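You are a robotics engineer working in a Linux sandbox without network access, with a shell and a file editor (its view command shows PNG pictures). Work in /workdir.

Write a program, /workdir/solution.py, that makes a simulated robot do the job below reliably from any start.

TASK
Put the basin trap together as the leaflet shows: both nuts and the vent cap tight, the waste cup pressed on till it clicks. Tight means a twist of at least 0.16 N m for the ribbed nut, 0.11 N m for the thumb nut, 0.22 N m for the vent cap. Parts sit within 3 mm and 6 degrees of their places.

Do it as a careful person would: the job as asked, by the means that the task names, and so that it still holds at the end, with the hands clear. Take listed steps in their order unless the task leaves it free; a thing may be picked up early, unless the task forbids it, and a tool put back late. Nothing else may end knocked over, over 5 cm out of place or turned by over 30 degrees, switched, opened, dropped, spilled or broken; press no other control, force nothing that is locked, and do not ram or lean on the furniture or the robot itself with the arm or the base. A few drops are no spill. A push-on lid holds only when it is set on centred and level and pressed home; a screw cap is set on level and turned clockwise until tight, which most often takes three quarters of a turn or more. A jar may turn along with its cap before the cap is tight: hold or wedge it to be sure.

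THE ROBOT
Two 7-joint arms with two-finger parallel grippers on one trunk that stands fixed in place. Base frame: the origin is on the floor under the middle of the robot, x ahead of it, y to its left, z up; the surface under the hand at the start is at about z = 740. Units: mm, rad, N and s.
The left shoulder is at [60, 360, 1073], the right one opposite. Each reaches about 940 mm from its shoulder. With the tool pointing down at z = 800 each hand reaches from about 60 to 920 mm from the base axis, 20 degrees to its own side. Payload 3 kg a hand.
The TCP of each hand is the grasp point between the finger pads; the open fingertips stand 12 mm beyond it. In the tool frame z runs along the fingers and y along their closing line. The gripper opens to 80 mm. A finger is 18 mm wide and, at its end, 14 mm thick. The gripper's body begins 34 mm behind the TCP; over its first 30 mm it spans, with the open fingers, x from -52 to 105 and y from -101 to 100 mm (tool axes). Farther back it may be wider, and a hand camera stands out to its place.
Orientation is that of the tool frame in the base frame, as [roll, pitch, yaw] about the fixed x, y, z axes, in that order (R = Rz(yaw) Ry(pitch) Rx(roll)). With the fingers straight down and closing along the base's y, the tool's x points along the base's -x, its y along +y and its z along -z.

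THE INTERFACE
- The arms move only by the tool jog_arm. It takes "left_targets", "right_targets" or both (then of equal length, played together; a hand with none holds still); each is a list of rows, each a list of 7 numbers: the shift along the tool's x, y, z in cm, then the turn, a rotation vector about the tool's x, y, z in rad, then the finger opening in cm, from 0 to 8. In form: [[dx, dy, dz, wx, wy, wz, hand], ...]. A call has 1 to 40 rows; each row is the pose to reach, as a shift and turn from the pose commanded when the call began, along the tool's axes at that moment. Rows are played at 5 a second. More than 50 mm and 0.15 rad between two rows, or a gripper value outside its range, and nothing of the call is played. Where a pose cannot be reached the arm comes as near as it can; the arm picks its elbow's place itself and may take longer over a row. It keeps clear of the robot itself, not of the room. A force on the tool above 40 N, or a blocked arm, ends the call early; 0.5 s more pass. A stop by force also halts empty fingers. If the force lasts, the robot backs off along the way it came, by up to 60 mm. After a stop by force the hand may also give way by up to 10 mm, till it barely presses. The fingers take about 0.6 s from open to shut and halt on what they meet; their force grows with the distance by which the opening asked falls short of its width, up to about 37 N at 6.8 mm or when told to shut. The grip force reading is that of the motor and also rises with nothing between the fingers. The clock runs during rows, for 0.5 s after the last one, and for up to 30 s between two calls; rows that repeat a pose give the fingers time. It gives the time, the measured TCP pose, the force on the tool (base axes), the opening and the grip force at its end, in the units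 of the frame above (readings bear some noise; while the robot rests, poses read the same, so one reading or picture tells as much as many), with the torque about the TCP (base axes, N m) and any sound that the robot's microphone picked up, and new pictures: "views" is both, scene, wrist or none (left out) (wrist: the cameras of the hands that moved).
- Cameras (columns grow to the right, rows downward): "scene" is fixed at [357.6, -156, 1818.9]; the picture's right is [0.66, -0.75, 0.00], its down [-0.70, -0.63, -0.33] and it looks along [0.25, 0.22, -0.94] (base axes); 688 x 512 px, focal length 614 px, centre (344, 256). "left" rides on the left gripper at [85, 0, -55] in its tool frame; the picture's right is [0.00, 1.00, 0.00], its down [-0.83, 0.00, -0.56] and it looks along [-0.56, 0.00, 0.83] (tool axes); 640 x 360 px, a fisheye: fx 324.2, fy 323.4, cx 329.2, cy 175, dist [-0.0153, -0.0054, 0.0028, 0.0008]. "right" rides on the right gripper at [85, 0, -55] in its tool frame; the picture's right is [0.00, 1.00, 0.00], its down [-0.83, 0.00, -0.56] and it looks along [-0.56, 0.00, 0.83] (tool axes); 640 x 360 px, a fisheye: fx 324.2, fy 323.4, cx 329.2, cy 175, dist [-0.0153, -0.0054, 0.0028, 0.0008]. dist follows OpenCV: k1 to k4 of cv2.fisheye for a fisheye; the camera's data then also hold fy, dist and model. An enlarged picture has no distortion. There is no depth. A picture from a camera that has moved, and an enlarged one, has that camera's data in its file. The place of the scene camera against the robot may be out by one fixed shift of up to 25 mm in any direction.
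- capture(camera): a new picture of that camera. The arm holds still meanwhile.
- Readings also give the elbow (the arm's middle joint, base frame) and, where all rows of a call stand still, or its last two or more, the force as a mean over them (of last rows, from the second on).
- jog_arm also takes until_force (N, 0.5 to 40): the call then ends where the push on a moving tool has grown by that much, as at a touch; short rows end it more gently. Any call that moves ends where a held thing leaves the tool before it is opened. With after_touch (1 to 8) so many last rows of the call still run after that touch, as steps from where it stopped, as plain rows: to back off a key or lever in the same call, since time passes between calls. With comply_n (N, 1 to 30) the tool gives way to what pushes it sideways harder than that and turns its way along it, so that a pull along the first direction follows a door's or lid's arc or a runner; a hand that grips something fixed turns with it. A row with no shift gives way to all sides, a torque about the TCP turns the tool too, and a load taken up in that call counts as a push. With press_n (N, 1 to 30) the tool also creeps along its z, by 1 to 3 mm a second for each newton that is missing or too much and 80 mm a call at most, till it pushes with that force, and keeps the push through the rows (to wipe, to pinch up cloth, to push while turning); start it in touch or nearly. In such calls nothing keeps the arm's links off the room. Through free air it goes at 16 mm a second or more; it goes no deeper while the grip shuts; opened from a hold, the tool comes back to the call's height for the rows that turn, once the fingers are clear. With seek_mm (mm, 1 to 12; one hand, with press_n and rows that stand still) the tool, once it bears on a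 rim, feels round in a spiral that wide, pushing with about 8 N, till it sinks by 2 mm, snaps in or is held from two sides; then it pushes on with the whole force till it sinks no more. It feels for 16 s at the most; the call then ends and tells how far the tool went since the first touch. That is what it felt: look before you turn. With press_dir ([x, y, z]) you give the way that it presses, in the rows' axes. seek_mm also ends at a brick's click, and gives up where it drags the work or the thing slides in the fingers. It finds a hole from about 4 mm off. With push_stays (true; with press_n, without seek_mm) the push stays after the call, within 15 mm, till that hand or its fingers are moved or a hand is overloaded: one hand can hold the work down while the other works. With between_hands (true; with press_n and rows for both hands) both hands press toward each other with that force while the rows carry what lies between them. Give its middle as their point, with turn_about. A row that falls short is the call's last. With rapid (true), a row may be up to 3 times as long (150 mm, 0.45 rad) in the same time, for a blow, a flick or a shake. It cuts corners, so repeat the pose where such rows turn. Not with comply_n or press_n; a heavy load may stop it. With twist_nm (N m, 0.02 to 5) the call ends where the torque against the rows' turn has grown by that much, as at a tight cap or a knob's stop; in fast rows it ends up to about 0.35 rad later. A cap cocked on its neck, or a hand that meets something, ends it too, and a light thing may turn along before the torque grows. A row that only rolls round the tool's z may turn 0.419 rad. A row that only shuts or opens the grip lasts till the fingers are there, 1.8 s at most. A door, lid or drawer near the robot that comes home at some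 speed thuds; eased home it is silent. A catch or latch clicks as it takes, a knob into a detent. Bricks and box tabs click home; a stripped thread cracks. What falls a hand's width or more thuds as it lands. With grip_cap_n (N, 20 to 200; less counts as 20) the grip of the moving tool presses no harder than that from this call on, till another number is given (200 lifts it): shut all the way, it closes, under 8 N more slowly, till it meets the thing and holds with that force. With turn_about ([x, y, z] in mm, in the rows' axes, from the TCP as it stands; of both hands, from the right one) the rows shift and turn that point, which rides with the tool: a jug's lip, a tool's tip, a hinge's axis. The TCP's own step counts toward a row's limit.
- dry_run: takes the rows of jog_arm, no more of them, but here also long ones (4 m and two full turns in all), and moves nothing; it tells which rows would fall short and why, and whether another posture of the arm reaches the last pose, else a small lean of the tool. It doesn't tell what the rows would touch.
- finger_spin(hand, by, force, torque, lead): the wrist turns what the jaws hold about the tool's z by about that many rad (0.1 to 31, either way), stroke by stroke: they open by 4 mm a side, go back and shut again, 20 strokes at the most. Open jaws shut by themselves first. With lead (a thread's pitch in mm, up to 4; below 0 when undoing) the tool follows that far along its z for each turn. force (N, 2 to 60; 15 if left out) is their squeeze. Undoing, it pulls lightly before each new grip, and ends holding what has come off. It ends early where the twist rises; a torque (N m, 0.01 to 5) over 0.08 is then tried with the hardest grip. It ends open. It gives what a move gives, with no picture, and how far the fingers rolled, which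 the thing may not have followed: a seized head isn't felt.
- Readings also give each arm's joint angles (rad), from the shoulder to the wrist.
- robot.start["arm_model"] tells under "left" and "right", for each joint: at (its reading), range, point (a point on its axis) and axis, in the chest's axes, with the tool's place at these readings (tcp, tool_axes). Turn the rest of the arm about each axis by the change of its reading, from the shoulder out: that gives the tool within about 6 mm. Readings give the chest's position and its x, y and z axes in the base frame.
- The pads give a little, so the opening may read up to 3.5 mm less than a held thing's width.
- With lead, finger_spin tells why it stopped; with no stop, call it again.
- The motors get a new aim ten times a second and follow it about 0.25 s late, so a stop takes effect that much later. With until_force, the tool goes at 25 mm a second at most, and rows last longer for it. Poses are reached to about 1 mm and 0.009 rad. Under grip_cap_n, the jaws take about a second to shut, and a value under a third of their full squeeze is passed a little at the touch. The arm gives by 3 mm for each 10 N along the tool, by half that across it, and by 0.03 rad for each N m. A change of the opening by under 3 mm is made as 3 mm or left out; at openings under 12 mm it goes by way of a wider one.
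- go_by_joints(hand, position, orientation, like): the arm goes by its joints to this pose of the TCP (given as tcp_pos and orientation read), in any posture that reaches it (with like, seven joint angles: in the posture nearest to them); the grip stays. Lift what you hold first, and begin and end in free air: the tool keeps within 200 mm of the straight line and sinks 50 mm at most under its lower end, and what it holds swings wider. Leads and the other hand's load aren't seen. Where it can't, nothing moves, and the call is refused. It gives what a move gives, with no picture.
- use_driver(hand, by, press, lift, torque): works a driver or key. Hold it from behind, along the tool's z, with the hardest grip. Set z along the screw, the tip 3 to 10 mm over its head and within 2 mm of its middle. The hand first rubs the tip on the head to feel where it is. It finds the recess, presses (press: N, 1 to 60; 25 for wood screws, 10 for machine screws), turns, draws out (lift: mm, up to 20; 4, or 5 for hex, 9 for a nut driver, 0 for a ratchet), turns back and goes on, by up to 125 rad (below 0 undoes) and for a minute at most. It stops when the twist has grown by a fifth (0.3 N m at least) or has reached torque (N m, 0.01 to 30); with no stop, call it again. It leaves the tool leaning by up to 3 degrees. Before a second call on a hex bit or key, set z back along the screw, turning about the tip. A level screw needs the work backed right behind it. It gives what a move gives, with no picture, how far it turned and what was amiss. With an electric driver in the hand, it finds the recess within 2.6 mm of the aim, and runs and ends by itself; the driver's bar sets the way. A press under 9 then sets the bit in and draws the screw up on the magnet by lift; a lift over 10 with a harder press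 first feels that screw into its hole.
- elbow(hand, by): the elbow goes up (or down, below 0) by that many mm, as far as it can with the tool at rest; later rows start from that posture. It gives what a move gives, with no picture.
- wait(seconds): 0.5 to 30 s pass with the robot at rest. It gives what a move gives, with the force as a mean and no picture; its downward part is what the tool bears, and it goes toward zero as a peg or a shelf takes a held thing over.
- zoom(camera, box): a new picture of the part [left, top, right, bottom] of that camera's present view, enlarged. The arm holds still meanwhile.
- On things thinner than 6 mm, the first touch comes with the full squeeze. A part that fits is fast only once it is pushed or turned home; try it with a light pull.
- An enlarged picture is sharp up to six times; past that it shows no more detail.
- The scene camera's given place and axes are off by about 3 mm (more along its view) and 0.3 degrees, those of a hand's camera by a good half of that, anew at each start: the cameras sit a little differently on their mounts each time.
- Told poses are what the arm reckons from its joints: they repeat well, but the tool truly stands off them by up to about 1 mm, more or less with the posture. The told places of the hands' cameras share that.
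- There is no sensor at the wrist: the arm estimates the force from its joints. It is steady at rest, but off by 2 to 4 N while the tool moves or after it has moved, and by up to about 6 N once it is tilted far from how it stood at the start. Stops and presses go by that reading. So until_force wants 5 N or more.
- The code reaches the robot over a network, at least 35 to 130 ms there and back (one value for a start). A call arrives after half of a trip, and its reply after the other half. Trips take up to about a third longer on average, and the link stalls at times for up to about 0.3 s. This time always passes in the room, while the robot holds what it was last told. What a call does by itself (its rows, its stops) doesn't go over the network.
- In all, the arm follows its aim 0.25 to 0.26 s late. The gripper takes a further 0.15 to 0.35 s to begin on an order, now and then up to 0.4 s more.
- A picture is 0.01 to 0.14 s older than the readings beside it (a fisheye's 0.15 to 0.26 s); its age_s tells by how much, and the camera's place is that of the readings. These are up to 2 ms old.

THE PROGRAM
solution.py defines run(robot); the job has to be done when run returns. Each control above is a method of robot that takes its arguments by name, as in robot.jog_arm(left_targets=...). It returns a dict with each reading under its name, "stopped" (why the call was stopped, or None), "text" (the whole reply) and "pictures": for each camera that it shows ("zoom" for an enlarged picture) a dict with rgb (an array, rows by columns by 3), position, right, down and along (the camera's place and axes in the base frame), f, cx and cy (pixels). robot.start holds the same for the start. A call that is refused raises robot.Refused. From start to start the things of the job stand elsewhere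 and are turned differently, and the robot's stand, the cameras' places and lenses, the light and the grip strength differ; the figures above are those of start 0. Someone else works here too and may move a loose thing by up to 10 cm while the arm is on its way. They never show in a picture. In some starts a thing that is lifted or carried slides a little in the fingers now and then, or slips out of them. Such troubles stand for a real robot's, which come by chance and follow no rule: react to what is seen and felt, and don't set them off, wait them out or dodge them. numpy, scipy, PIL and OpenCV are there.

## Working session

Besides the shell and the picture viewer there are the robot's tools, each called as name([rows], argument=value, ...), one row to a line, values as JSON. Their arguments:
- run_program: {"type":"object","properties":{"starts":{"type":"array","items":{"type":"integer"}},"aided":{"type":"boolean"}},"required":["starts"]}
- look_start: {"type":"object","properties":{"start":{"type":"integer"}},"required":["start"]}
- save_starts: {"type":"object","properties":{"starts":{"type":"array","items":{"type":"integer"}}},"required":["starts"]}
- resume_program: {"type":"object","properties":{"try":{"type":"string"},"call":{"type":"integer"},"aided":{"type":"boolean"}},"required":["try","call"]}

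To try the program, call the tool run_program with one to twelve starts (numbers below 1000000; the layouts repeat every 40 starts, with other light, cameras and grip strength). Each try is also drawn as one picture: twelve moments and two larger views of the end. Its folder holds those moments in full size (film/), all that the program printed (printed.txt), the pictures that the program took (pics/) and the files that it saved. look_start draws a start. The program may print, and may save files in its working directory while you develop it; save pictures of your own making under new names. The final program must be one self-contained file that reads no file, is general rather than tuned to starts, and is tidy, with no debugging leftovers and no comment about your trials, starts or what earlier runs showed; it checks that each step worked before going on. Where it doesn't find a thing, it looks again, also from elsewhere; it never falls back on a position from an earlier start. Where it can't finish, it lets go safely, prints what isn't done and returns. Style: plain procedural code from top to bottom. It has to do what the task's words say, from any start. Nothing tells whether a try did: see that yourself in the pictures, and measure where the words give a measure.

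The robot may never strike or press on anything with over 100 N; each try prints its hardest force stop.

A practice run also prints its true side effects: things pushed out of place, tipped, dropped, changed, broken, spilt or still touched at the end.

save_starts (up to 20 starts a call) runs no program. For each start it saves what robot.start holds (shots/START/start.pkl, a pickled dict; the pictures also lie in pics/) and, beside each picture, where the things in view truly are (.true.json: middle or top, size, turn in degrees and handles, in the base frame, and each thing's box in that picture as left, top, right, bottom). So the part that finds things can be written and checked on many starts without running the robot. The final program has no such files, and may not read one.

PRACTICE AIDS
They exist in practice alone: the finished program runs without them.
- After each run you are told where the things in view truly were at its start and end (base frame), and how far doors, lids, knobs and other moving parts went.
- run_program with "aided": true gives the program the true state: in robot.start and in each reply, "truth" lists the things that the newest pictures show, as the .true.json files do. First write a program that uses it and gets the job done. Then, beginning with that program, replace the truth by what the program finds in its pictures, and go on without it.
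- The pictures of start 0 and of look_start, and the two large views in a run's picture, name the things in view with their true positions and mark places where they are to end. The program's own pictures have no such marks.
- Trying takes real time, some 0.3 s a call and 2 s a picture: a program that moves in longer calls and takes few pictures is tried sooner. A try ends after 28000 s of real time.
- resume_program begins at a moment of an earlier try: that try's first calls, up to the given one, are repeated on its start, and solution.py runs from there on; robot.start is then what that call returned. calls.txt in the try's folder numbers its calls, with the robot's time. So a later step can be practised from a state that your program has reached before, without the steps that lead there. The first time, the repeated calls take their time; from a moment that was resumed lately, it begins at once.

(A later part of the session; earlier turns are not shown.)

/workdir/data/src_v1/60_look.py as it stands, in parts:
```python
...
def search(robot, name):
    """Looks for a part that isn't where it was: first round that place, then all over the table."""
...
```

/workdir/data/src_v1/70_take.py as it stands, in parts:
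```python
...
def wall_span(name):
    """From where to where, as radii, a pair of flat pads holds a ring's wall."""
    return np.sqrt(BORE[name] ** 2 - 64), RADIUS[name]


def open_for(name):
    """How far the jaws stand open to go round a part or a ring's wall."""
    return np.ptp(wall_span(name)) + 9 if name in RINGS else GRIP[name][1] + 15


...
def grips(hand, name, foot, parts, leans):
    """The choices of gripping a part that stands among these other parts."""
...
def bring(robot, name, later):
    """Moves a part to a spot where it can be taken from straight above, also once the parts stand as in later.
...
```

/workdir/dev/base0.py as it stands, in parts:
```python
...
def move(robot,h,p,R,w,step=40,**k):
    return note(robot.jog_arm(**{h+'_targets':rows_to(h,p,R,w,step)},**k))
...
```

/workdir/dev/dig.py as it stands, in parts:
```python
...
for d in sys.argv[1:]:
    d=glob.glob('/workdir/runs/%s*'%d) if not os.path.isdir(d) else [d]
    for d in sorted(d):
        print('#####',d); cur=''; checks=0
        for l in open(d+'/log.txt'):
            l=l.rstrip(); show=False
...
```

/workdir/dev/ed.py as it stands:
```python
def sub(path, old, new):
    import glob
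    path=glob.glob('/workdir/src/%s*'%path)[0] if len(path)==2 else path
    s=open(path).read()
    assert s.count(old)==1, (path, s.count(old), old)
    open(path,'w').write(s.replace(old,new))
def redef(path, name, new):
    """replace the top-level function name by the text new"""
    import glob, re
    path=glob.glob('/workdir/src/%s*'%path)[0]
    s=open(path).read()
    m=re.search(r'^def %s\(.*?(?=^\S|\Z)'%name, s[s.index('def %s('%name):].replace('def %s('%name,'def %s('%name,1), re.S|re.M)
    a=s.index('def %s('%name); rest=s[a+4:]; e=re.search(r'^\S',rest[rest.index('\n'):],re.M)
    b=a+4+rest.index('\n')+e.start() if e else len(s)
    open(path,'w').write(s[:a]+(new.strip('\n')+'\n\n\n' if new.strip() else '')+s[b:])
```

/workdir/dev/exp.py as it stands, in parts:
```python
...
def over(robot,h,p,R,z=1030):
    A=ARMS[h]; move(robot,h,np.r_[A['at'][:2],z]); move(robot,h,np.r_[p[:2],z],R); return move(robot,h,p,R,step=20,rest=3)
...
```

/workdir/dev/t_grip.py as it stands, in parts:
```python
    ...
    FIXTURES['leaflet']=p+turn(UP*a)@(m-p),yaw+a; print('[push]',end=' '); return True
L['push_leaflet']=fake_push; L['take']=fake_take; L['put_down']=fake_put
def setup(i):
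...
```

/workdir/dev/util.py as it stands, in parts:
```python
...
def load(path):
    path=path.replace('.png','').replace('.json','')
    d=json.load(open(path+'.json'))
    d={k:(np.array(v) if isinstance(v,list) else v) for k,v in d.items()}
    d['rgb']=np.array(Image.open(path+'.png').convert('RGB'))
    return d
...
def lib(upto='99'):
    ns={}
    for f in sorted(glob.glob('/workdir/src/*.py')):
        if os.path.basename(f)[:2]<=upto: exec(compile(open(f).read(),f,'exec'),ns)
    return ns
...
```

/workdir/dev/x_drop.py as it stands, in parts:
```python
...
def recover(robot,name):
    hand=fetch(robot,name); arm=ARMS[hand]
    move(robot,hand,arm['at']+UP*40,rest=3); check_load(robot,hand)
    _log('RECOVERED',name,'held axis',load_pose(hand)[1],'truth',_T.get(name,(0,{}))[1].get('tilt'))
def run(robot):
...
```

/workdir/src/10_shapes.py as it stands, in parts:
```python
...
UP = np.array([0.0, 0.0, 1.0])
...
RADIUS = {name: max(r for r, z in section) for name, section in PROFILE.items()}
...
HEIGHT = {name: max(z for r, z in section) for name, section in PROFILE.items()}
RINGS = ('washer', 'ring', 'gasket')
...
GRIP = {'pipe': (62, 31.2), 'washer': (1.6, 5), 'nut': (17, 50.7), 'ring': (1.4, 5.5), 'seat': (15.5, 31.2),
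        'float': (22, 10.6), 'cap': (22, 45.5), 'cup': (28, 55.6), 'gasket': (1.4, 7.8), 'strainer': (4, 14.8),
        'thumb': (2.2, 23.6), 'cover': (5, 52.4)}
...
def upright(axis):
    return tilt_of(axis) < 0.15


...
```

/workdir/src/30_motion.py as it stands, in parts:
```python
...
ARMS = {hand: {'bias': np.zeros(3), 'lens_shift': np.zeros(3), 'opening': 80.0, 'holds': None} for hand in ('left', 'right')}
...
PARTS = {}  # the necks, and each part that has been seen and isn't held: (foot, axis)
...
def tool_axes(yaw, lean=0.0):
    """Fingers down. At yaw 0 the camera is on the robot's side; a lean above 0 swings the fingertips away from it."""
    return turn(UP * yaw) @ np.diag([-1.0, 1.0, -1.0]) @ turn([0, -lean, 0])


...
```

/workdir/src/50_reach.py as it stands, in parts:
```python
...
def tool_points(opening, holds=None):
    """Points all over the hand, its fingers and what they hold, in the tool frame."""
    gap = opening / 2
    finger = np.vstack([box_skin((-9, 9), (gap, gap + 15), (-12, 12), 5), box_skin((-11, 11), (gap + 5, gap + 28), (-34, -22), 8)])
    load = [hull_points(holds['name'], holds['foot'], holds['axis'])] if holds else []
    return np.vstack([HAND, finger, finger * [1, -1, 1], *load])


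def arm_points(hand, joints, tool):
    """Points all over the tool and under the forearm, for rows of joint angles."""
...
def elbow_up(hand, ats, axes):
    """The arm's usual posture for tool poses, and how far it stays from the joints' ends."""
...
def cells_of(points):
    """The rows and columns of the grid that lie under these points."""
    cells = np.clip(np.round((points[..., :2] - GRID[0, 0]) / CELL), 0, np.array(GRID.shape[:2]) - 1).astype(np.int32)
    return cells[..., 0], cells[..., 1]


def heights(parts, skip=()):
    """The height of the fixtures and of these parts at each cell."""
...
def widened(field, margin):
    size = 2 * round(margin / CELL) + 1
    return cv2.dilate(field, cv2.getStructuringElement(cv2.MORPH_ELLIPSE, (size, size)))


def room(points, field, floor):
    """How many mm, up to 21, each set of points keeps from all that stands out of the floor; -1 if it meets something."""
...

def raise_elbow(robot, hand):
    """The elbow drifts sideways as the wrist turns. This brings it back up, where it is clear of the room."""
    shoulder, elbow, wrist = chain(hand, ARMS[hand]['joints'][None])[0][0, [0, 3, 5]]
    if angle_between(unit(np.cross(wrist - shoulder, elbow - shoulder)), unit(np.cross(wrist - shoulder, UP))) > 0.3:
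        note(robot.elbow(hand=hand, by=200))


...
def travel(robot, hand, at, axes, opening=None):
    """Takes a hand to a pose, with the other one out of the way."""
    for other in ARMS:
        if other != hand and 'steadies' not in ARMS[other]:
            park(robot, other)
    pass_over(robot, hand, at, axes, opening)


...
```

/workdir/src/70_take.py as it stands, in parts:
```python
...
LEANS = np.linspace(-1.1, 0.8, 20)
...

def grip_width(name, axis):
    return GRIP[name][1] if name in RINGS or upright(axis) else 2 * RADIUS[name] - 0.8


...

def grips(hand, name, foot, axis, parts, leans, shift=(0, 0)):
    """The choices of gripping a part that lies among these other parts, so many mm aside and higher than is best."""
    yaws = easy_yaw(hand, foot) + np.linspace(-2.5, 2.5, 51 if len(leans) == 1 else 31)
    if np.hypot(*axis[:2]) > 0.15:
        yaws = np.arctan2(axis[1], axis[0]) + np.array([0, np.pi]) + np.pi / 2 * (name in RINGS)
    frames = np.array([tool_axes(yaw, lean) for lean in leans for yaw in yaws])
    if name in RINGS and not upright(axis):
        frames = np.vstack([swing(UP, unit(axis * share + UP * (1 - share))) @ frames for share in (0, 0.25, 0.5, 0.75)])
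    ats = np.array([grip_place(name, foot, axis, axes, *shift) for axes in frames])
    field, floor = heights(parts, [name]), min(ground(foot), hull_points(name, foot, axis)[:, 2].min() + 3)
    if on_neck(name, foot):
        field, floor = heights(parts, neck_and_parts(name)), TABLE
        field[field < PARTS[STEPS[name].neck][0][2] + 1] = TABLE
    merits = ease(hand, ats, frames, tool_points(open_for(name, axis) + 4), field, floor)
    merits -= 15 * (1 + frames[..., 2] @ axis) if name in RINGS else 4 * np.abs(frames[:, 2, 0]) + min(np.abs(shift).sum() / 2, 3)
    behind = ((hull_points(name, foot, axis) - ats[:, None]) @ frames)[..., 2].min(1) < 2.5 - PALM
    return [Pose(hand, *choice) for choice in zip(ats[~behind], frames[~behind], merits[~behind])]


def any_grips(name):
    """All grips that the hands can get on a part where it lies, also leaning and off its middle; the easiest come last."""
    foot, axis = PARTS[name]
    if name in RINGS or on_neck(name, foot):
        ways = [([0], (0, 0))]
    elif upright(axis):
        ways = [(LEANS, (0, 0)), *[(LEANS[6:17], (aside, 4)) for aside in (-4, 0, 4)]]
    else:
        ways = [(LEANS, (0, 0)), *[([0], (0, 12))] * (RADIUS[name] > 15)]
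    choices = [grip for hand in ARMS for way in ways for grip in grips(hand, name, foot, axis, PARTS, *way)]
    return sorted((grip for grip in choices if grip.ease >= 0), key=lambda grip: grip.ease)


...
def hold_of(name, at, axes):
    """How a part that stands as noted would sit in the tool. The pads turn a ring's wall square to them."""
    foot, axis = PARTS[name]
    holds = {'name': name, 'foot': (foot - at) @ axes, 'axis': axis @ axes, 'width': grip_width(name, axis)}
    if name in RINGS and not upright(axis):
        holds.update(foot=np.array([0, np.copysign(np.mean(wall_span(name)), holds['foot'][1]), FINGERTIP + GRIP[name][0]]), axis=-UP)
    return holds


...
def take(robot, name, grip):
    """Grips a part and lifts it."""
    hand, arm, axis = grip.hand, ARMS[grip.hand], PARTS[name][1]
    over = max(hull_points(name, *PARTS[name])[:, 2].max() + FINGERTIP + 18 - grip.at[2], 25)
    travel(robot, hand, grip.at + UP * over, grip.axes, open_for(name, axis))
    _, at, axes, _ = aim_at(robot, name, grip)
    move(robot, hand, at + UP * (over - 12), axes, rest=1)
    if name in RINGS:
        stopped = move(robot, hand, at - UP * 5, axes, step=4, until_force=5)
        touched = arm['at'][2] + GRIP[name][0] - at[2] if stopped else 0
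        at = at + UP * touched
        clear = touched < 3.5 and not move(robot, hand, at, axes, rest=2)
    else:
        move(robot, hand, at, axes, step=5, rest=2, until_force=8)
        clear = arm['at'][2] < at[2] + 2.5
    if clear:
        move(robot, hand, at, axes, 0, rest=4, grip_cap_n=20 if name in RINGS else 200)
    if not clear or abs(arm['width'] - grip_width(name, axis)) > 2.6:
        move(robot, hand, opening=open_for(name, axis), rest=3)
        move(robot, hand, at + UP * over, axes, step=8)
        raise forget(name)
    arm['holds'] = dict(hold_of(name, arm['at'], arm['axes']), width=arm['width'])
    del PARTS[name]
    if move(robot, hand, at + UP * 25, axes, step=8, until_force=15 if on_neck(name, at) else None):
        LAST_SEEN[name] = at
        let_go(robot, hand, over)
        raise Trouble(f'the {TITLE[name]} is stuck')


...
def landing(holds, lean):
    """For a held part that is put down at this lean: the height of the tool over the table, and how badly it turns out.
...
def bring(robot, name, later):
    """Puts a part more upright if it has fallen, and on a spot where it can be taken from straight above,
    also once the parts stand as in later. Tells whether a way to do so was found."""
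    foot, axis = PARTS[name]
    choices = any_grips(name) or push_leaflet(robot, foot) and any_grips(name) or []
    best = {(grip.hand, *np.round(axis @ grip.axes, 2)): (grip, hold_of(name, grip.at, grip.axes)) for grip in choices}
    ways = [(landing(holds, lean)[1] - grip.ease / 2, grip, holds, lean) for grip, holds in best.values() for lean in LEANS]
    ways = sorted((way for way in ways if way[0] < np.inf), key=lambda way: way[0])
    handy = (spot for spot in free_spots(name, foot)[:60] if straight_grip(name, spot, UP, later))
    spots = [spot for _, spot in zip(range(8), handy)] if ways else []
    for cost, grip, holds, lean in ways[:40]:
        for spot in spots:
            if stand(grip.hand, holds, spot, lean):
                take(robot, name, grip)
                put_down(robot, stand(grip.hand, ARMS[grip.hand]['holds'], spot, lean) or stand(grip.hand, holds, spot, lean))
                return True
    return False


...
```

resume_program(try="032_start40", call=80, aided=true)

```text
start 40: the program ran to its end; ended at 1979 s after 640 calls; force stops 0; side effects: trap pipe on the floor; trap vent cap on the floor; picture: runs/033_start40/film.png
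truly, at the start (base frame, mm): inlet pipe middle [583.0, 31.0, 782.0], turned -175.0 degrees; blue washer middle [606.0, 263.0, 761.0], turned -116.0 degrees; red ring middle [710.0, 480.0, 759.0], turned -116.0 degrees; valve seat middle [567.0, -47.0, 752.0], turned -84.0 degrees; valve float middle [631.0, 144.0, 756.0], turned -103.0 degrees; black gasket middle [640.0, 334.0, 760.0], turned -116.0 degrees; strainer middle [677.0, 411.0, 762.0], turned -116.0 degrees; drain cover middle [554.0, -300.0, 751.0], turned 44.0 degrees; ribbed nut middle [510.0, 86.0, 753.0], turned -22.0 degrees; vent cap middle [493.0, -217.0, 761.0], turned -15.0 degrees; waste cup middle [807.0, 482.0, 774.0], turned 58.0 degrees; thumb nut middle [780.0, 20.0, 746.0], turned 127.0 degrees
truly, at the end (base frame, mm): inlet pipe middle [319.0, -201.0, 16.0], turned 7.0 degrees; blue washer middle [606.0, 263.0, 761.0], turned -116.0 degrees; red ring middle [710.0, 480.0, 759.0], turned -116.0 degrees; valve seat middle [564.0, -16.0, 755.0], turned 6.0 degrees; valve float middle [511.0, -71.0, 756.0], turned 75.0 degrees; black gasket middle [640.0, 334.0, 760.0], turned -116.0 degrees; strainer middle [677.0, 410.0, 762.0], turned -116.0 degrees; drain cover middle [554.0, -300.0, 751.0], turned 44.0 degrees; ribbed nut middle [601.0, -100.0, 753.0], turned -96.0 degrees; waste cup middle [501.0, 358.0, 774.0], turned 97.0 degrees; thumb nut middle [541.0, 169.0, 746.0], turned -144.0 degrees
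Trouble: the vent cap is not to be seen.
Trouble: the vent cap is not to be seen.
Trouble: the vent cap is not to be seen.
Trouble: the vent cap is not where it should be.
Trouble: no hand gets at the valve seat.
Trouble: no hand gets at the valve seat.
Trouble: no hand gets at the valve seat.
Trouble: no hand gets at the valve seat.
Trouble: the inlet pipe is not to be seen.
Trouble: the inlet pipe is not to be seen.
Trouble: the inlet pipe is not to be seen.
Trouble: the inlet pipe is not to be seen.
```

```bash
cd /workdir; cat > dev/dd.py <<'E'
"""digest of a drop test: python3 dev/dd.py NNN [from to]"""
import sys,glob,re
d=sorted(glob.glob('/workdir/runs/%s*'%sys.argv[1]))[0]; lo,hi=(int(sys.argv[2]),int(sys.argv[3])) if len(sys.argv)>3 else (0,1e9)
best=None
def flush():
    global best
    if best: print(best[1][:200],'(%d fits)'%best[2]); best=None
for l in open(d+'/log.txt'):
    l=l.rstrip(); m=re.match(r'\[(\d+) ',l)
    if m and not lo<=int(m[1])<=hi: continue
    if 'FIT' in l:
        l=re.sub(r'd\(tool\).*?up','up',l)
        if 'examine' in l:
            s=float(re.search(r'sup (-?\d+)',l)[1]); n=best[2]+1 if best else 1
            best=(s,l,n) if not best or s>best[0] else (best[0],best[1],n); continue
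    flush()
    if 'raise_elbow' in l: continue
    if 'FIT' in l or not m or any(k in l for k in('DROPPED','RECOVERED','TROUBLE','REFUSED','== bring','== search','END','leant','stopped','heard')) or 'put_down' in l and 'until' in l: print(l[:200])
flush()
E
python3 dev/dd.py 033
```

```text
[83 t214]   FIT 1 aim_at cup [806.14 482.49 740.39] up 0 share 0.95 sup 127 col 0.89  true [807.0, 482.0, 774.0] tilt 0
[90 t229] drop<persist  l [691.3 590.9 890.3] w 77.6 F [-1.6 -0.9  0.3]  ['heard: thud']
[90 t229] DROPPED cup lean 0.1 h 110 [691.3 590.9 890.3]
[90 t229] == search cup
[99 t249]   FIT 2 examine cup [646.35 579.09 760.54] up 78 share 0.96 sup 84 col 0.76  true [653.0, 546.0, 767.0] tilt 77 (6 fits)
[99 t249] == bring cup
[101 t260]   FIT 8 aim_at cup [646.92 579.13 760.63] up 78 share 0.87 sup 60 col 0.78  true [653.0, 546.0, 767.0] tilt 77
[108 t277] put_down<bring  l [508.4 321.2 780.9] w 54.6 F [ 0.7 -0.6 -0.3] {'until_force': 6} ['TOUCH']
[113 t286]   FIT 9 aim_at cup [508.94 321.04 740.34] up 0 share 0.96 sup 127 col 0.87  true [510.0, 321.0, 774.0] tilt 0
[119 t296]   FIT 10 check_load cup [508.34 320.69 805.31] up 0 share 0.97 sup 103 col 0.86  true [509.0, 320.0, 839.0] tilt 0
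[119 t296] RECOVERED cup held axis [-0.  0.  1.] truth 0
[121 t301] put_down<clear_away  l [510.7 320.3 780.4] w 54.2 F [-2.   0.5 -0.3] {'until_force': 6} ['TOUCH']
[126 t313]   FIT 11 aim_at cap [ 491.87 -217.11  740.01] up 0 share 0.99 sup 43 col 0.93  true [493.0, -217.0, 761.0] tilt 0
[133 t328] drop<persist  l [ 510.  -160.3  864. ] w 67.2 F [-2.7  1.7  0.5]  ['heard: thud, thud, thud']
[133 t328] DROPPED cap lean -1.0 h 90 [ 510.  -160.3  864. ]
[133 t328] == search cap
[144 t354]   FIT 15 examine cap [594.38  62.1  758.39] up 90 share 0.27 sup -41 col 0.68  true [-1395.0, 51.0, 23.0] tilt 90 (6 fits)
[166 t422]   FIT 27 examine cap [717.62 761.11 767.17] up 101 share 0.63 sup -3 col 0.77 (10 fits)
[166 t422] !! TROUBLE in search the vent cap is not to be seen
[166 t422] == search cap
[176 t452]   FIT 30 examine cap [572.9   52.6  749.01] up 70 share 0.32 sup -30 col 0.61 (4 fits)
[195 t501] !! TROUBLE in search the vent cap is not to be seen
[195 t501] == search cap
[219 t565] !! TROUBLE in search the vent cap is not to be seen
[219 t565] == search cap
[248 t645]   FIT 34 examine cap [720.67 758.06 756.88] up 91 share 0.76 sup 13 col 0.80 (10 fits)
[248 t645] == bring cap
[250 t655]   FIT 42 aim_at cap [710.75 759.82 764.34] up 101 share 0.08 sup -53 col 0.58
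[250 t655] !! TROUBLE in bring the vent cap is not where it should be
[250 t655] NOT RECOVERED cap (147, {'name': 'vent cap', 'centre': [-1395.0, 51.0, 23.0], 'size': [46.0, 46.0, 41.0], 'yaw': -36.0, 'tilt': 90, 'foot_top_z': [0.0, 47.0]})
[255 t671]   FIT 43 aim_at seat [565.28 -47.36 739.96] up 0 share 0.97 sup 60 col 0.92  true [567.0, -47.0, 752.0] tilt 0
[262 t686] DROPPED seat lean -1.0 h 80 [570.25 -40.43 847.7 ]
[262 t686] == search seat
[274 t719]   FIT 44 examine seat [565.73 -26.71 751.09] up 73 share 0.97 sup 47 col 0.94  true [564.0, -16.0, 755.0] tilt 73 (10 fits)
[274 t719] == bring seat
[274 t719] == search seat
[286 t758]   FIT 54 examine seat [565.76 -26.66 751.02] up 73 share 0.97 sup 48 col 0.93  true [564.0, -16.0, 755.0] tilt 73 (10 fits)
[286 t758] == bring seat
[286 t758] == search seat
[298 t796]   FIT 65 examine seat [565.87 -26.45 750.9 ] up 73 share 0.95 sup 44 col 0.96  true [564.0, -16.0, 755.0] tilt 73 (10 fits)
[298 t796] == bring seat
[298 t796] == search seat
[311 t834]   FIT 74 examine seat [566.09 -24.11 749.35] up 65 share 0.65 sup 5 col 0.90  true [564.0, -16.0, 755.0] tilt 73 (10 fits)
[332 t895]   FIT 84 examine seat [565.62 -26.59 750.77] up 73 share 0.94 sup 44 col 0.94  true [564.0, -16.0, 755.0] tilt 73 (8 fits)
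[332 t895] == bring seat
[332 t895] NOT RECOVERED seat (332, {'name': 'valve seat', 'centre': [564.0, -16.0, 755.0], 'size': [32.0, 32.0, 23.0], 'yaw': 6.0, 'tilt': 73, 'foot_top_z': [730.0, 779.0]})
[335 t902]   FIT 92 aim_at float [509.39  -9.88 740.31] up 0 share 0.99 sup 50 col 0.95  true [511.0, -10.0, 756.0] tilt 0
[342 t915] drop<persist  r [509.9 -70.1 884. ] w 32.4 F [-0.6  1.3  0.5]  ['heard: thud']
[342 t915] DROPPED float lean 0.1 h 110 [509.75 -70.03 884.  ]
[342 t915] == search float
[352 t942]   FIT 93 examine float [463.77  14.13 749.71] up 96 share 1.00 sup 46 col 0.97  true [472.0, 0.0, 748.0] tilt 97 (10 fits)
[352 t942] == bring float
[357 t963]   FIT 103 aim_at float [463.7   13.74 750.06] up 97 share 1.00 sup 50 col 0.94  true [472.0, 0.0, 748.0] tilt 97
[364 t976] put_down<bring  r [506.3 -69.  755.8] w 14.6 F [-1.2  1.4 -2.4] {'until_force': 6} ['TOUCH']
[366 t980] == search float
[378 t1010]   FIT 104 examine float [493.32 -69.67 748.57] up 90 share 0.99 sup 48 col 0.96  true [510.0, -74.0, 748.0] tilt 90 (10 fits)
[378 t1010] == bring float
[384 t1032]   FIT 114 aim_at float [493.76 -70.18 747.19] up 90 share 0.93 sup 45 col 0.90  true [510.0, -74.0, 748.0] tilt 90
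[392 t1048] put_down<bring  r [502.4 -67.7 757.3] w 14.4 F [-0.2  0.3 -0.7] {'until_force': 6} ['TOUCH']
[400 t1070]   FIT 115 aim_at float [510.7  -69.07 740.12] up 0 share 1.00 sup 49 col 0.97  true [512.0, -70.0, 756.0] tilt 0
[406 t1078]   FIT 116 check_load float [509.74 -69.45 805.01] up 1 share 1.00 sup 26 col 0.95  true [511.0, -70.0, 822.0] tilt 0
[406 t1078] RECOVERED float held axis [-0.   -0.01  1.  ] truth 0
[408 t1083] put_down<clear_away  l [510.9 -70.5 774.1] w 10.8 F [-2.1  0.3  1.2] {'until_force': 6} ['TOUCH']
[413 t1092]   FIT 117 aim_at thumb [569.28 169.63 739.72] up 0 share 0.94 sup 40 col 0.89  true [570.0, 169.0, 746.0] tilt 0
[420 t1105] DROPPED thumb lean -1.0 h 100 [570.  169.8 854. ]
[420 t1105] == search thumb
[429 t1124]   FIT 118 examine thumb [509.86 305.03 739.68] up 0 share 0.75 sup 18 col 0.61  true [511.0, 304.0, 746.0] tilt 0 (6 fits)
[432 t1130]   FIT 124 aim_at thumb [509.37 304.91 739.53] up 0 share 0.72 sup 13 col 0.67  true [511.0, 304.0, 746.0] tilt 0
[438 t1138]   FIT 125 check_load thumb [508.57 304.48 804.34] up 1 share 0.99 sup 28 col 0.92  true [510.0, 304.0, 811.0] tilt 1
[438 t1138] RECOVERED thumb held axis [0.01 0.01 1.  ] truth 1
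[440 t1144] put_down<clear_away  l [540.7 169.6 754. ] w 23.6 F [-2.8  0.6 -1.1] {'until_force': 6} ['TOUCH']
[445 t1151]   FIT 126 aim_at nut [509.14  86.79 739.72] up 0 share 0.98 sup 76 col 0.94  true [510.0, 86.0, 753.0] tilt 0
[452 t1164] DROPPED nut lean -1.1 h 90 [509.7  79.4 859. ]
[452 t1164] == search nut
[461 t1185]   FIT 128 examine nut [496.47  31.24 764.73] up 180 share 0.98 sup 81 col 0.91 (6 fits)
[461 t1185] == bring nut
[464 t1197]   FIT 133 aim_at nut [496.27  31.41 764.55] up 180 share 0.92 sup 49 col 0.92
[472 t1216] put_down<bring  l [505.8  78.7 769.6] w 51.2 F [-2.8  2.   0.7] {'until_force': 6} ['TOUCH']
[474 t1220] == search nut
[484 t1244]   FIT 135 examine nut [491.73  87.6  765.12] up 90 share 1.00 sup 38 col 0.93  true [504.0, 91.0, 766.0] tilt 90 (10 fits)
[484 t1244] == bring nut
[486 t1256]   FIT 144 aim_at nut [491.64  88.09 765.63] up 90 share 0.96 sup 80 col 0.85  true [504.0, 91.0, 766.0] tilt 90
[494 t1273] put_down<bring  l [ 597.7 -101.5  766.6] w 50.2 F [-2.3  1.1  1.6] {'until_force': 6} ['TOUCH']
[496 t1277] == search nut
[508 t1306]   FIT 146 examine nut [590.02 -98.02 739.62] up 0 share 0.96 sup 76 col 0.89  true [591.0, -99.0, 753.0] tilt 0 (6 fits)
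[512 t1325]   FIT 151 aim_at nut [590.15 -98.67 739.87] up 0 share 0.95 sup 71 col 0.90  true [591.0, -99.0, 753.0] tilt 0
[518 t1333]   FIT 152 check_load nut [589.36 -98.05 804.98] up 0 share 0.98 sup 67 col 0.88  true [590.0, -98.0, 818.0] tilt 1
[518 t1333] RECOVERED nut held axis [ 0.01 -0.    1.  ] truth 1
[521 t1340] put_down<clear_away  l [ 601.4 -100.9  768.9] w 50.0 F [-1.8  0.3  1.5] {'until_force': 6} ['TOUCH']
[526 t1349]   FIT 153 aim_at pipe [581.92  31.69 739.44] up 0 share 0.98 sup 96 col 0.88  true [583.0, 31.0, 782.0] tilt 0
[534 t1365] drop<persist  l [ 510.4 -160.3  923.6] w 54.0 F [-1.6  0.8  0.5]  ['heard: thud, thud']
[534 t1365] DROPPED pipe lean 0.1 h 110 [ 510.4 -160.3  923.6]
[534 t1365] == search pipe
[547 t1405]   FIT 166 examine pipe [544.86 397.69 802.71] up 116 share 0.50 sup -22 col 0.48  true [319.0, -201.0, 16.0] tilt 90 (30 fits)
[573 t1482]   FIT 185 examine pipe [484.72 371.97 817.4 ] up 170 share 0.61 sup 9 col 0.80  true [319.0, -201.0, 16.0] tilt 90 (24 fits)
[581 t1512] !! TROUBLE in search the inlet pipe is not to be seen
[581 t1512] == search pipe
[592 t1547]   FIT 212 examine pipe [474.15 387.32 817.02] up 157 share 0.60 sup -8 col 0.71  true [319.0, -201.0, 16.0] tilt 90 (30 fits)
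[618 t1632]   FIT 241 examine pipe [484.62 372.01 818.47] up 171 share 0.60 sup 5 col 0.81  true [319.0, -201.0, 16.0] tilt 90 (24 fits)
[626 t1663] !! TROUBLE in search the inlet pipe is not to be seen
[626 t1663] == search pipe
[637 t1699]   FIT 264 examine pipe [541.31 402.12 802.55] up 115 share 0.52 sup -16 col 0.48  true [319.0, -201.0, 16.0] tilt 90 (30 fits)
[665 t1783]   FIT 293 examine pipe [484.56 372.27 818.16] up 171 share 0.54 sup -9 col 0.80  true [319.0, -201.0, 16.0] tilt 90 (24 fits)
[673 t1814] !! TROUBLE in search the inlet pipe is not to be seen
[673 t1814] == search pipe
[688 t1870]   FIT 340 examine pipe [473.49 388.87 818.48] up 157 share 0.63 sup 1 col 0.73  true [319.0, -201.0, 16.0] tilt 90 (30 fits)
[709 t1933]   FIT 349 examine pipe [484.72 372.08 818.46] up 171 share 0.58 sup -1 col 0.81  true [319.0, -201.0, 16.0] tilt 90 (14 fits)
[718 t1965]   FIT 360 examine pipe [726.87 441.24 776.64] up 94 share 0.40 sup -47 col 0.33  true [319.0, -201.0, 16.0] tilt 90 (10 fits)
[718 t1965] !! TROUBLE in search the inlet pipe is not to be seen
[718 t1965] NOT RECOVERED pipe (718, {'name': 'inlet pipe', 'centre': [319.0, -201.0, 16.0], 'size': [32.0, 32.0, 85.0], 'yaw': 7.0, 'tilt': 90, 'foot_top_z': [-1.0, 33.0]})
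[720 t1978] END mounted 0 real 1273 s cpu 358 s
```

View /workdir/runs/033_start40/film.png

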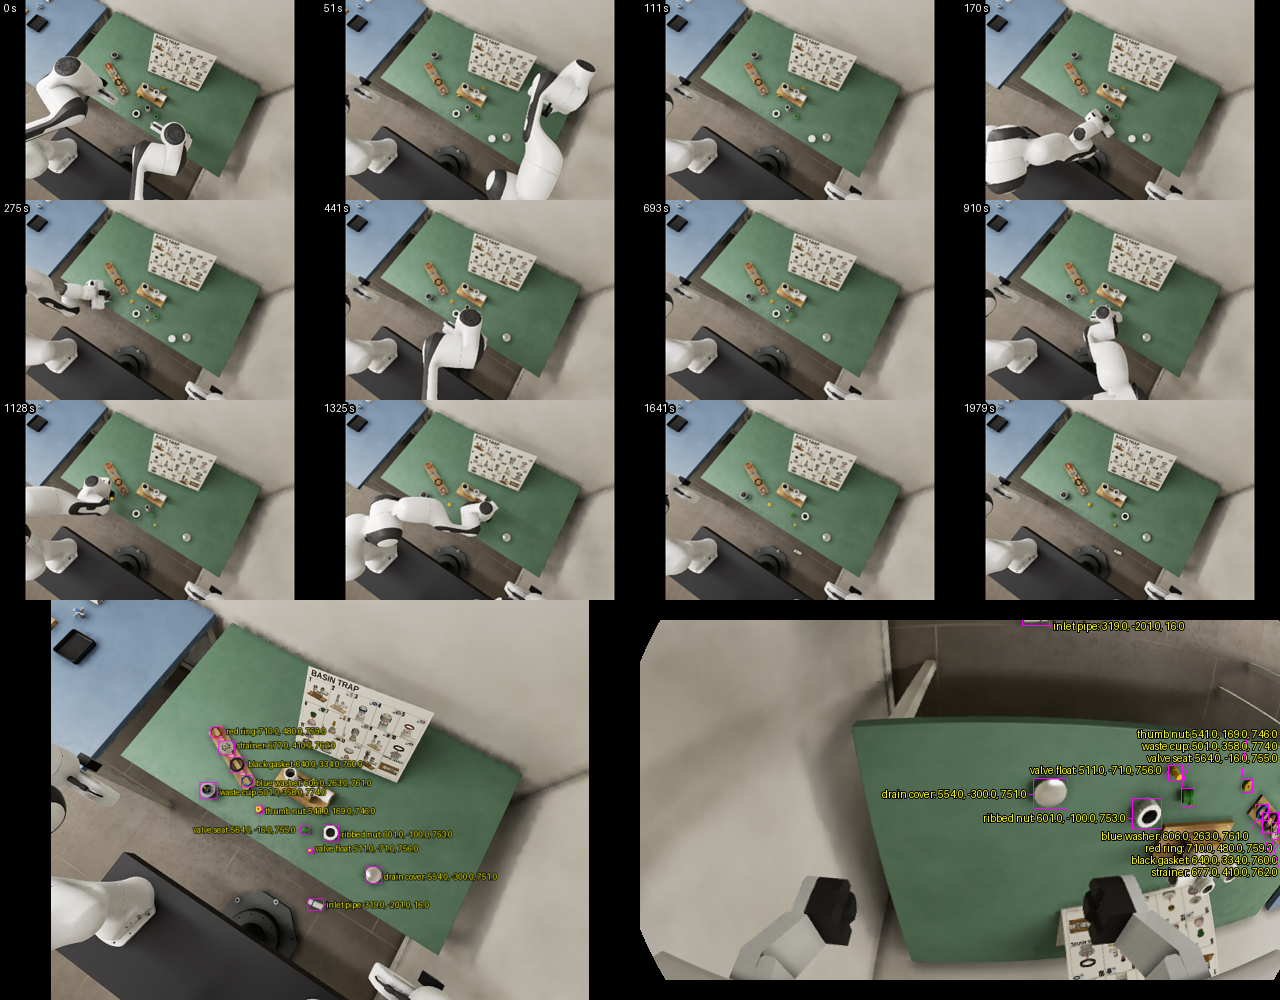

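```bash
cd /workdir
cat >> dev/util.py <<'E'
def state(path):
    """the library with a saved state loaded"""
    import pickle, types
    L=lib(); s=pickle.load(open(glob.glob('/workdir/runs/'+path)[0],'rb'))
    for h in L['ARMS']: L['ARMS'][h].update(s['ARMS'][h])
    for k in ('FIXTURES','PARTS','LAST_SEEN'): L[k].update(s[k])
    L['MOUNTED'].extend(s['MOUNTED']); B=L['BARE']; B[:]=np.unpackbits(s['BARE'])[:B.size].reshape(B.shape)>0
    np.set_printoptions(suppress=True,precision=2,linewidth=200)
    return L
E
cat > /tmp/t.py <<'E'
import sys; sys.path.insert(0,'/workdir/dev')
from util import *
globals().update(state('033_start40/state_274.pkl'))
name='seat'; print(PARTS[name]); foot,axis=PARTS[name]
for n,p in PARTS.items(): print(n,p[0].round(), round(np.linalg.norm((p[0]-foot)[:2])))
ch=any_grips(name); print(len(ch))
for g in ch[-5:]: print(g.hand,g.at,g.axes[:,2],g.ease)
for hand in ARMS:
    for g in grips(hand,name,foot,axis,PARTS,LEANS)[16:28]:
        j,lee=elbow_up(hand,g.at[None],g.axes[None]); tool=tool_points(open_for(name,axis)+4)
        pts=arm_points(hand,j,tool); field=heights(PARTS,[name]); bad=pts[0][pts[0][:,2]<np.maximum(widened(field,3)[cells_of(pts[0])],740)+3*(widened(field,3)[cells_of(pts[0])]>741)]
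        print(hand,g.at,g.axes[:,2],g.ease,lee,room(pts,field,740),bad[:1],len(bad))
E
python3 /tmp/t.py
```

```text
(array([565.73, -26.71, 751.04]), array([-0.26,  0.92,  0.29]))
pipe [583.  33. 740.] 62
washer [606. 265. 757.] 294
nut [510.  89. 740.] 128
ring [710. 480. 757.] 527
gasket [637. 334. 757.] 368
strainer [677. 411. 757.] 452
cover [ 555. -299.  740.] 273
inlet [689. 116. 865.] 188
vent [689.  25. 885.] 134
float [510. -11. 740.] 58
thumb [571. 169. 740.] 196
cup [511. 320. 740.] 351
cap [672. 403. 757.] 443
seat [566. -27. 751.] 0
0
left [560.83  -9.29 759.19] [ 0.08 -0.28 -0.96] -2.1820808266453584 [0.] [-1.] [[652.69  37.12 787.61]] 58
left [561.31 -11.   759.19] [-0.08  0.28 -0.96] -2.1820808266453584 [0.91] [-1.] [[666.61 -12.34 784.51]] 36
left [560.91  -9.57 759.26] [ 0.05 -0.19 -0.98] -1.794677323180245 [0.] [-1.] [[653.56  34.03 789.51]] 51
left [561.23 -10.72 759.26] [-0.05  0.19 -0.98] -1.794677323180245 [0.95] [-1.] [[665.8   -9.48 787.43]] 32
left [560.99  -9.85 759.3 ] [ 0.03 -0.1  -1.  ] -1.3993336665873128 [0.] [-1.] [[654.46  30.79 791.09]] 37
left [561.15 -10.43 759.3 ] [-0.03  0.1  -1.  ] -1.3993336665873128 [0.99] [-1.] [[581.97  13.71 794.24]] 35
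left [561.07 -10.14 759.32] [ 0.  0. -1.] -1.0 [0.] [-1.] [[652.54  37.54 792.32]] 36
left [561.07 -10.14 759.32] [ 0.  0. -1.] -1.0 [1.01] [-1.] [[580.96  17.27 792.32]] 32
left [561.15 -10.43 759.3 ] [-0.03  0.1  -1.  ] -1.3993336665873128 [-1.] [-1.] [[653.53  34.01 794.25]] 41
left [560.99  -9.85 759.3 ] [ 0.03 -0.1  -1.  ] -1.3993336665873128 [0.98] [-1.] [[580.02  20.63 790.04]] 32
left [561.23 -10.72 759.26] [-0.05  0.19 -0.98] -1.7946773231802449 [0.] [-1.] [[654.61  30.23 795.79]] 37
left [560.91  -9.57 759.26] [ 0.05 -0.19 -0.98] -1.7946773231802449 [0.87] [-1.] [[581.93  13.85 789.52]] 47
right [560.83  -9.29 759.19] [ 0.08 -0.28 -0.96] -2.1820808266453584 [0.99] [-1.] [[652.69  37.11 787.61]] 58
right [561.31 -11.   759.19] [-0.08  0.28 -0.96] -2.1820808266453584 [0.57] [-1.] [[666.61 -12.34 784.51]] 36
right [560.91  -9.57 759.26] [ 0.05 -0.19 -0.98] -1.794677323180245 [1.01] [-1.] [[653.57  34.01 789.52]] 51
right [561.23 -10.72 759.26] [-0.05  0.19 -0.98] -1.794677323180245 [0.43] [-1.] [[665.8   -9.48 787.43]] 32
right [560.99  -9.85 759.3 ] [ 0.03 -0.1  -1.  ] -1.3993336665873128 [1.02] [-1.] [[654.49  30.73 791.09]] 37
right [561.15 -10.43 759.3 ] [-0.03  0.1  -1.  ] -1.3993336665873128 [0.3] [-1.] [[581.97  13.71 794.24]] 35
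right [561.07 -10.14 759.32] [ 0.  0. -1.] -1.0 [1.03] [-1.] [[652.6   37.43 792.32]] 36
right [561.07 -10.14 759.32] [ 0.  0. -1.] -1.0 [0.17] [-1.] [[580.96  17.27 792.32]] 32
right [561.15 -10.43 759.3 ] [-0.03  0.1  -1.  ] -1.3993336665873128 [1.03] [-1.] [[653.6   33.87 794.24]] 41
right [560.99  -9.85 759.3 ] [ 0.03 -0.1  -1.  ] -1.3993336665873128 [0.06] [-1.] [[580.02  20.63 790.04]] 32
right [561.23 -10.72 759.26] [-0.05  0.19 -0.98] -1.7946773231802449 [1.] [-1.] [[654.65  30.14 795.77]] 37
right [560.91  -9.57 759.26] [ 0.05 -0.19 -0.98] -1.7946773231802449 [0.] [-1.] [[581.92  13.86 789.51]] 47
```

```bash
cd /workdir; python3 - <<'E'
import sys; sys.path.insert(0,'/workdir/dev')
from ed import *
redef('70','grip_width','''
def grip_width(name, axis, closing):
    """How wide a part, or a ring's wall, is between pads that close along this line."""
    if name in RINGS or upright(axis):
        return GRIP[name][1]
    skew = abs(axis @ closing)
    square = np.sqrt(1.0001 - skew ** 2)
    return min(2 * RADIUS[name] * square + HEIGHT[name] * skew, (2 * RADIUS[name] + 24 * skew) / square)
''')
redef('70','open_for','''
def open_for(name, axis=UP, closing=None):
    """How far the jaws stand open to go round a part or a ring's wall."""
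    if name in RINGS:
        return np.ptp(wall_span(name)) + (9 if upright(axis) else 14)
    return min(grip_width(name, axis, closing) + (15 if upright(axis) else 22), 80)
''')
sub('70','''def grips(hand, name, foot, axis, parts, leans, shift=(0, 0)):
    """The choices of gripping a part that lies among these other parts, so many mm aside and higher than is best."""''',
'''def grips(hand, name, foot, axis, parts, leans, shift=(0, 0), skew=0.0):
    """The choices of gripping a part that lies among these other parts: so many mm aside and higher than is best,
    and so far askew of a part that has fallen over."""''')
sub('70',"np.array([0, np.pi]) + np.pi / 2 * (name in RINGS)\n    frames = np.array([tool_axes(yaw, lean) for lean in leans for yaw in yaws])\n",
"np.array([0, np.pi]) + np.pi / 2 * (name in RINGS) + skew\n    frames = np.array([tool_axes(yaw, lean) for lean in leans for yaw in yaws])\n    if grip_width(name, axis, frames[0][:, 1]) > 70:\n        return []\n")
sub('70',"tool_points(open_for(name, axis) + 4), field, floor)","tool_points(open_for(name, axis, frames[0][:, 1]) + 4), field, floor)")
sub('70',"        ways = [(LEANS, (0, 0)), *[([0], (0, 12))] * (RADIUS[name] > 15)]\n",
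"""        ways = [(LEANS, (0, 0)), *[([0], (0, 12))] * (RADIUS[name] > 15)]
        ways += [([0], (0, 0), skew) for skew in np.radians([*range(-75, 0, 15), *range(15, 91, 15)])]
""")
sub('70',"'width': grip_width(name, axis)}","'width': grip_width(name, axis, axes[:, 1])}")
sub('70',"""    travel(robot, hand, grip.at + UP * over, grip.axes, open_for(name, axis))
""","""    opening = open_for(name, axis, grip.axes[:, 1])
    travel(robot, hand, grip.at + UP * over, grip.axes, opening)
""")
sub('70',"""    if not clear or abs(arm['width'] - grip_width(name, axis)) > 2.6:
        move(robot, hand, opening=open_for(name, axis), rest=3)
""","""    gripped = abs(arm['width'] - GRIP[name][1]) < 2.6 if name in RINGS or upright(axis) else arm['width'] > 4
    if not (clear and gripped):
        move(robot, hand, opening=opening, rest=3)
""")
sub('70',"""    ways = [(landing(holds, lean)[1] - grip.ease / 2, grip, holds, lean) for grip, holds in best.values() for lean in LEANS]
""","""    ways = [(landing(holds, lean)[1] - grip.ease / 2 + 8 * abs(holds['axis'][1]), grip, holds, lean)
            for grip, holds in best.values() for lean in (LEANS if abs(holds['axis'][1]) < 0.1 else [0])]
""")
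E
cat > /tmp/t.py <<'E'
import sys,time; sys.path.insert(0,'/workdir/dev')
from util import *
L=state('033_start40/state_274.pkl'); globals().update(L)
L['take']=lambda robot,name,g:(print('take',g.hand,g.at,g.axes[:,1],g.axes[:,2],g.ease),ARMS[g.hand].update(holds=hold_of(name,g.at,g.axes)))
L['put_down']=lambda robot,d:print('down',d.at,d.axes[:,2],d.axes@ARMS[d.hand]['holds']['axis'])
t=time.time(); print(bring(None,'seat',PARTS),time.time()-t)
E
python3 /tmp/t.py; cat dev/t_fall.py | head -50
```

```text
False 1.1960408687591553
import sys,glob,pickle,time; sys.path.insert(0,'dev')
from util import *; import cv2
L=lib('40'); globals().update(L)
np.set_printoptions(suppress=True,linewidth=220,precision=2)
src=open('dev/log.py').read(); exec(src[src.index('def overlay'):src.index('_fit=fit_part')])
def view(r,k):
    p,at,axes,w=pickle.load(open('runs/%s/view_%03d.pkl'%(r,k),'rb')); p['rgb']=cv2.imdecode(p['rgb'],1); v=as_view(p,at,axes,w); hide_fixtures(v); return v
ims=[]
for r in ('025_start17','026_start11'):
    for i,rec in enumerate(pickle.load(open('runs/%s/drops.pkl'%r,'rb'))):
        name=rec['name']; FIXTURES.update(rec['fix']); PARTS.clear(); PARTS.update(rec['parts']); t0=time.time()
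        if not rec['zooms']: continue
        V=[view(r,k) for k in rec['views']]; spots=likely_poses(V,name)
        print(name,rec['truth']['centre'],rec['truth']['tilt'],'%.1fs'%(time.time()-t0),[(middle_of(name,*s[0][:2])[:2].round().tolist(),round(np.degrees(tilt_of(s[0][1]))),round(s[0][2],2)) for s in spots[:3]])
        S=min(spots,key=lambda s:np.linalg.norm(middle_of(name,*s[0][:2])-rec['truth']['centre']))
        print('    wide',[(round(np.degrees(tilt_of(a))),round(np.degrees(np.arctan2(a[1],a[0]))),round(f,2)) for _,a,f in S[:6]])
        for pic in rec['zooms']:
            pic['rgb']=cv2.imdecode(pic['rgb'],1); pic['hidden']=cv2.imdecode(pic['hidden'],0); t0=time.time()
            G=[(f,a) for f,a,_ in S[:3]]; G+=[(f+a*HEIGHT[name],-a) for f,a in G]; G+=[(f,a) for f,a,_ in S[3:] if abs(a[2])>.99]
            F=[fit_part(pic,name,f,a,sideways=8,depth=4,tilt=0.3*(abs(a[2])<.99)) for f,a in G]
            F.sort(key=lambda f:-f.support)
            print('    ',' | '.join('%3d %4d %.2f %3.0f'%(np.degrees(tilt_of(f.axis)),np.degrees(np.arctan2(f.axis[1],f.axis[0])),f.share,f.support) for f in F),'col %.2f'%colour_share(pic,table_tint(V[0]['rgb']),name,F[0]),middle_of(name,*F[0][:2]).round(),'%.1fs'%(time.time()-t0))
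            if rec['truth']['tilt']>5: ims.append(overlay(pic,name,F[0].foot,F[0].axis))
montage(ims,'pics/m.png',4,320)
```

```bash
cd /workdir; cat > /tmp/t.py <<'E'
import sys,time; sys.path.insert(0,'/workdir/dev')
from util import *
L=state('033_start40/state_274.pkl'); globals().update(L)
name='seat'; foot,axis=PARTS[name]
print(len(any_grips(name)))
for skew in np.radians([*range(-75, 0, 15), *range(15, 91, 15)]):
  for hand in ['right']:
    for g in grips(hand,name,foot,axis,PARTS,[0],(0,0),skew):
        j,lee=elbow_up(hand,g.at[None],g.axes[None]); tool=tool_points(open_for(name,axis,g.axes[:,1])+4)
        pts=arm_points(hand,j,tool); field=heights(PARTS,[name]); w=widened(field,3)[cells_of(pts[0])]; bad=pts[0][pts[0][:,2]<w+3*(w>741)]
        print(round(np.degrees(skew)),hand,g.at,g.axes[:,1],g.ease,lee,room(pts,field,740),bad[:1],len(bad))
E
python3 /tmp/t.py
```

```text
0
-75 right [561.07 -10.14 759.32] [-0.51  0.86  0.  ] -1.0 [1.03] [-1.] [[568.64  25.27 819.12]] 10
-75 right [561.07 -10.14 759.32] [ 0.51 -0.86  0.  ] -1.0 [0.58] [-1.] [[563.21  34.41 819.12]] 4
-60 right [561.07 -10.14 759.32] [-0.72  0.7   0.  ] -1.0 [1.03] [-1.] [[593.32  31.04 818.57]] 10
-60 right [561.07 -10.14 759.32] [ 0.72 -0.7   0.  ] -1.0 [0.32] [-1.] [[577.93  27.19 819.32]] 5
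-45 right [561.07 -10.14 759.32] [-0.87  0.49  0.  ] -1.0 [1.03] [-1.] [[601.33  26.9  818.57]] 14
-45 right [561.07 -10.14 759.32] [ 0.87 -0.49  0.  ] -1.0 [0.06] [-1.] [[567.69  30.29 819.32]] 9
-30 right [561.07 -10.14 759.32] [-0.97  0.25  0.  ] -1.0 [1.03] [-1.] [[664.13 -14.71 792.32]] 43
-30 right [561.07 -10.14 759.32] [ 0.97 -0.25  0.  ] -1.0 [-1.] [-1.] [[664.12 -14.87 792.32]] 36
-15 right [561.07 -10.14 759.32] [-1.   -0.01  0.  ] -1.0 [1.03] [-1.] [[661.8   12.12 792.32]] 68
-15 right [561.07 -10.14 759.32] [1.   0.01 0.  ] -1.0 [0.] [-1.] [[662.06  -8.82 792.32]] 57
15 right [561.07 -10.14 759.32] [-0.86 -0.51  0.  ] -1.0 [1.03] [-1.] [[653.26  32.42 792.32]] 52
15 right [561.07 -10.14 759.32] [0.86 0.51 0.  ] -1.0 [0.43] [-1.] [[573.19  21.49 792.32]] 52
30 right [561.07 -10.14 759.32] [-0.7  -0.72  0.  ] -1.0 [1.03] [-1.] [[586.86  46.38 792.32]] 109
30 right [561.07 -10.14 759.32] [0.7  0.72 0.  ] -1.0 [0.69] [-1.] [[587.05  16.5  792.32]] 109
45 right [561.07 -10.14 759.32] [-0.49 -0.87  0.  ] -1.0 [1.03] [-1.] [[580.51  45.99 792.32]] 173
45 right [561.07 -10.14 759.32] [0.49 0.87 0.  ] -1.0 [0.96] [-1.] [[588.43  17.18 792.32]] 173
60 right [561.07 -10.14 759.32] [-0.25 -0.97  0.  ] -1.0 [1.03] [-1.] [[588.29  54.24 792.32]] 139
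60 right [561.07 -10.14 759.32] [0.25 0.97 0.  ] -1.0 [1.03] [-1.] [[577.8   13.02 792.32]] 137
75 right [561.07 -10.14 759.32] [ 0.01 -1.    0.  ] -1.0 [1.03] [-1.] [[581.33  48.59 792.32]] 68
75 right [561.07 -10.14 759.32] [-0.01  1.    0.  ] -1.0 [1.03] [-1.] [[581.73  16.7  792.32]] 61
90 right [561.07 -10.14 759.32] [ 0.27 -0.96  0.  ] -1.0 [0.84] [-1.] [[568.32  41.6  792.32]] 13
90 right [561.07 -10.14 759.32] [-0.27  0.96  0.  ] -1.0 [1.03] [-1.] [[574.08  21.13 792.32]] 13
```

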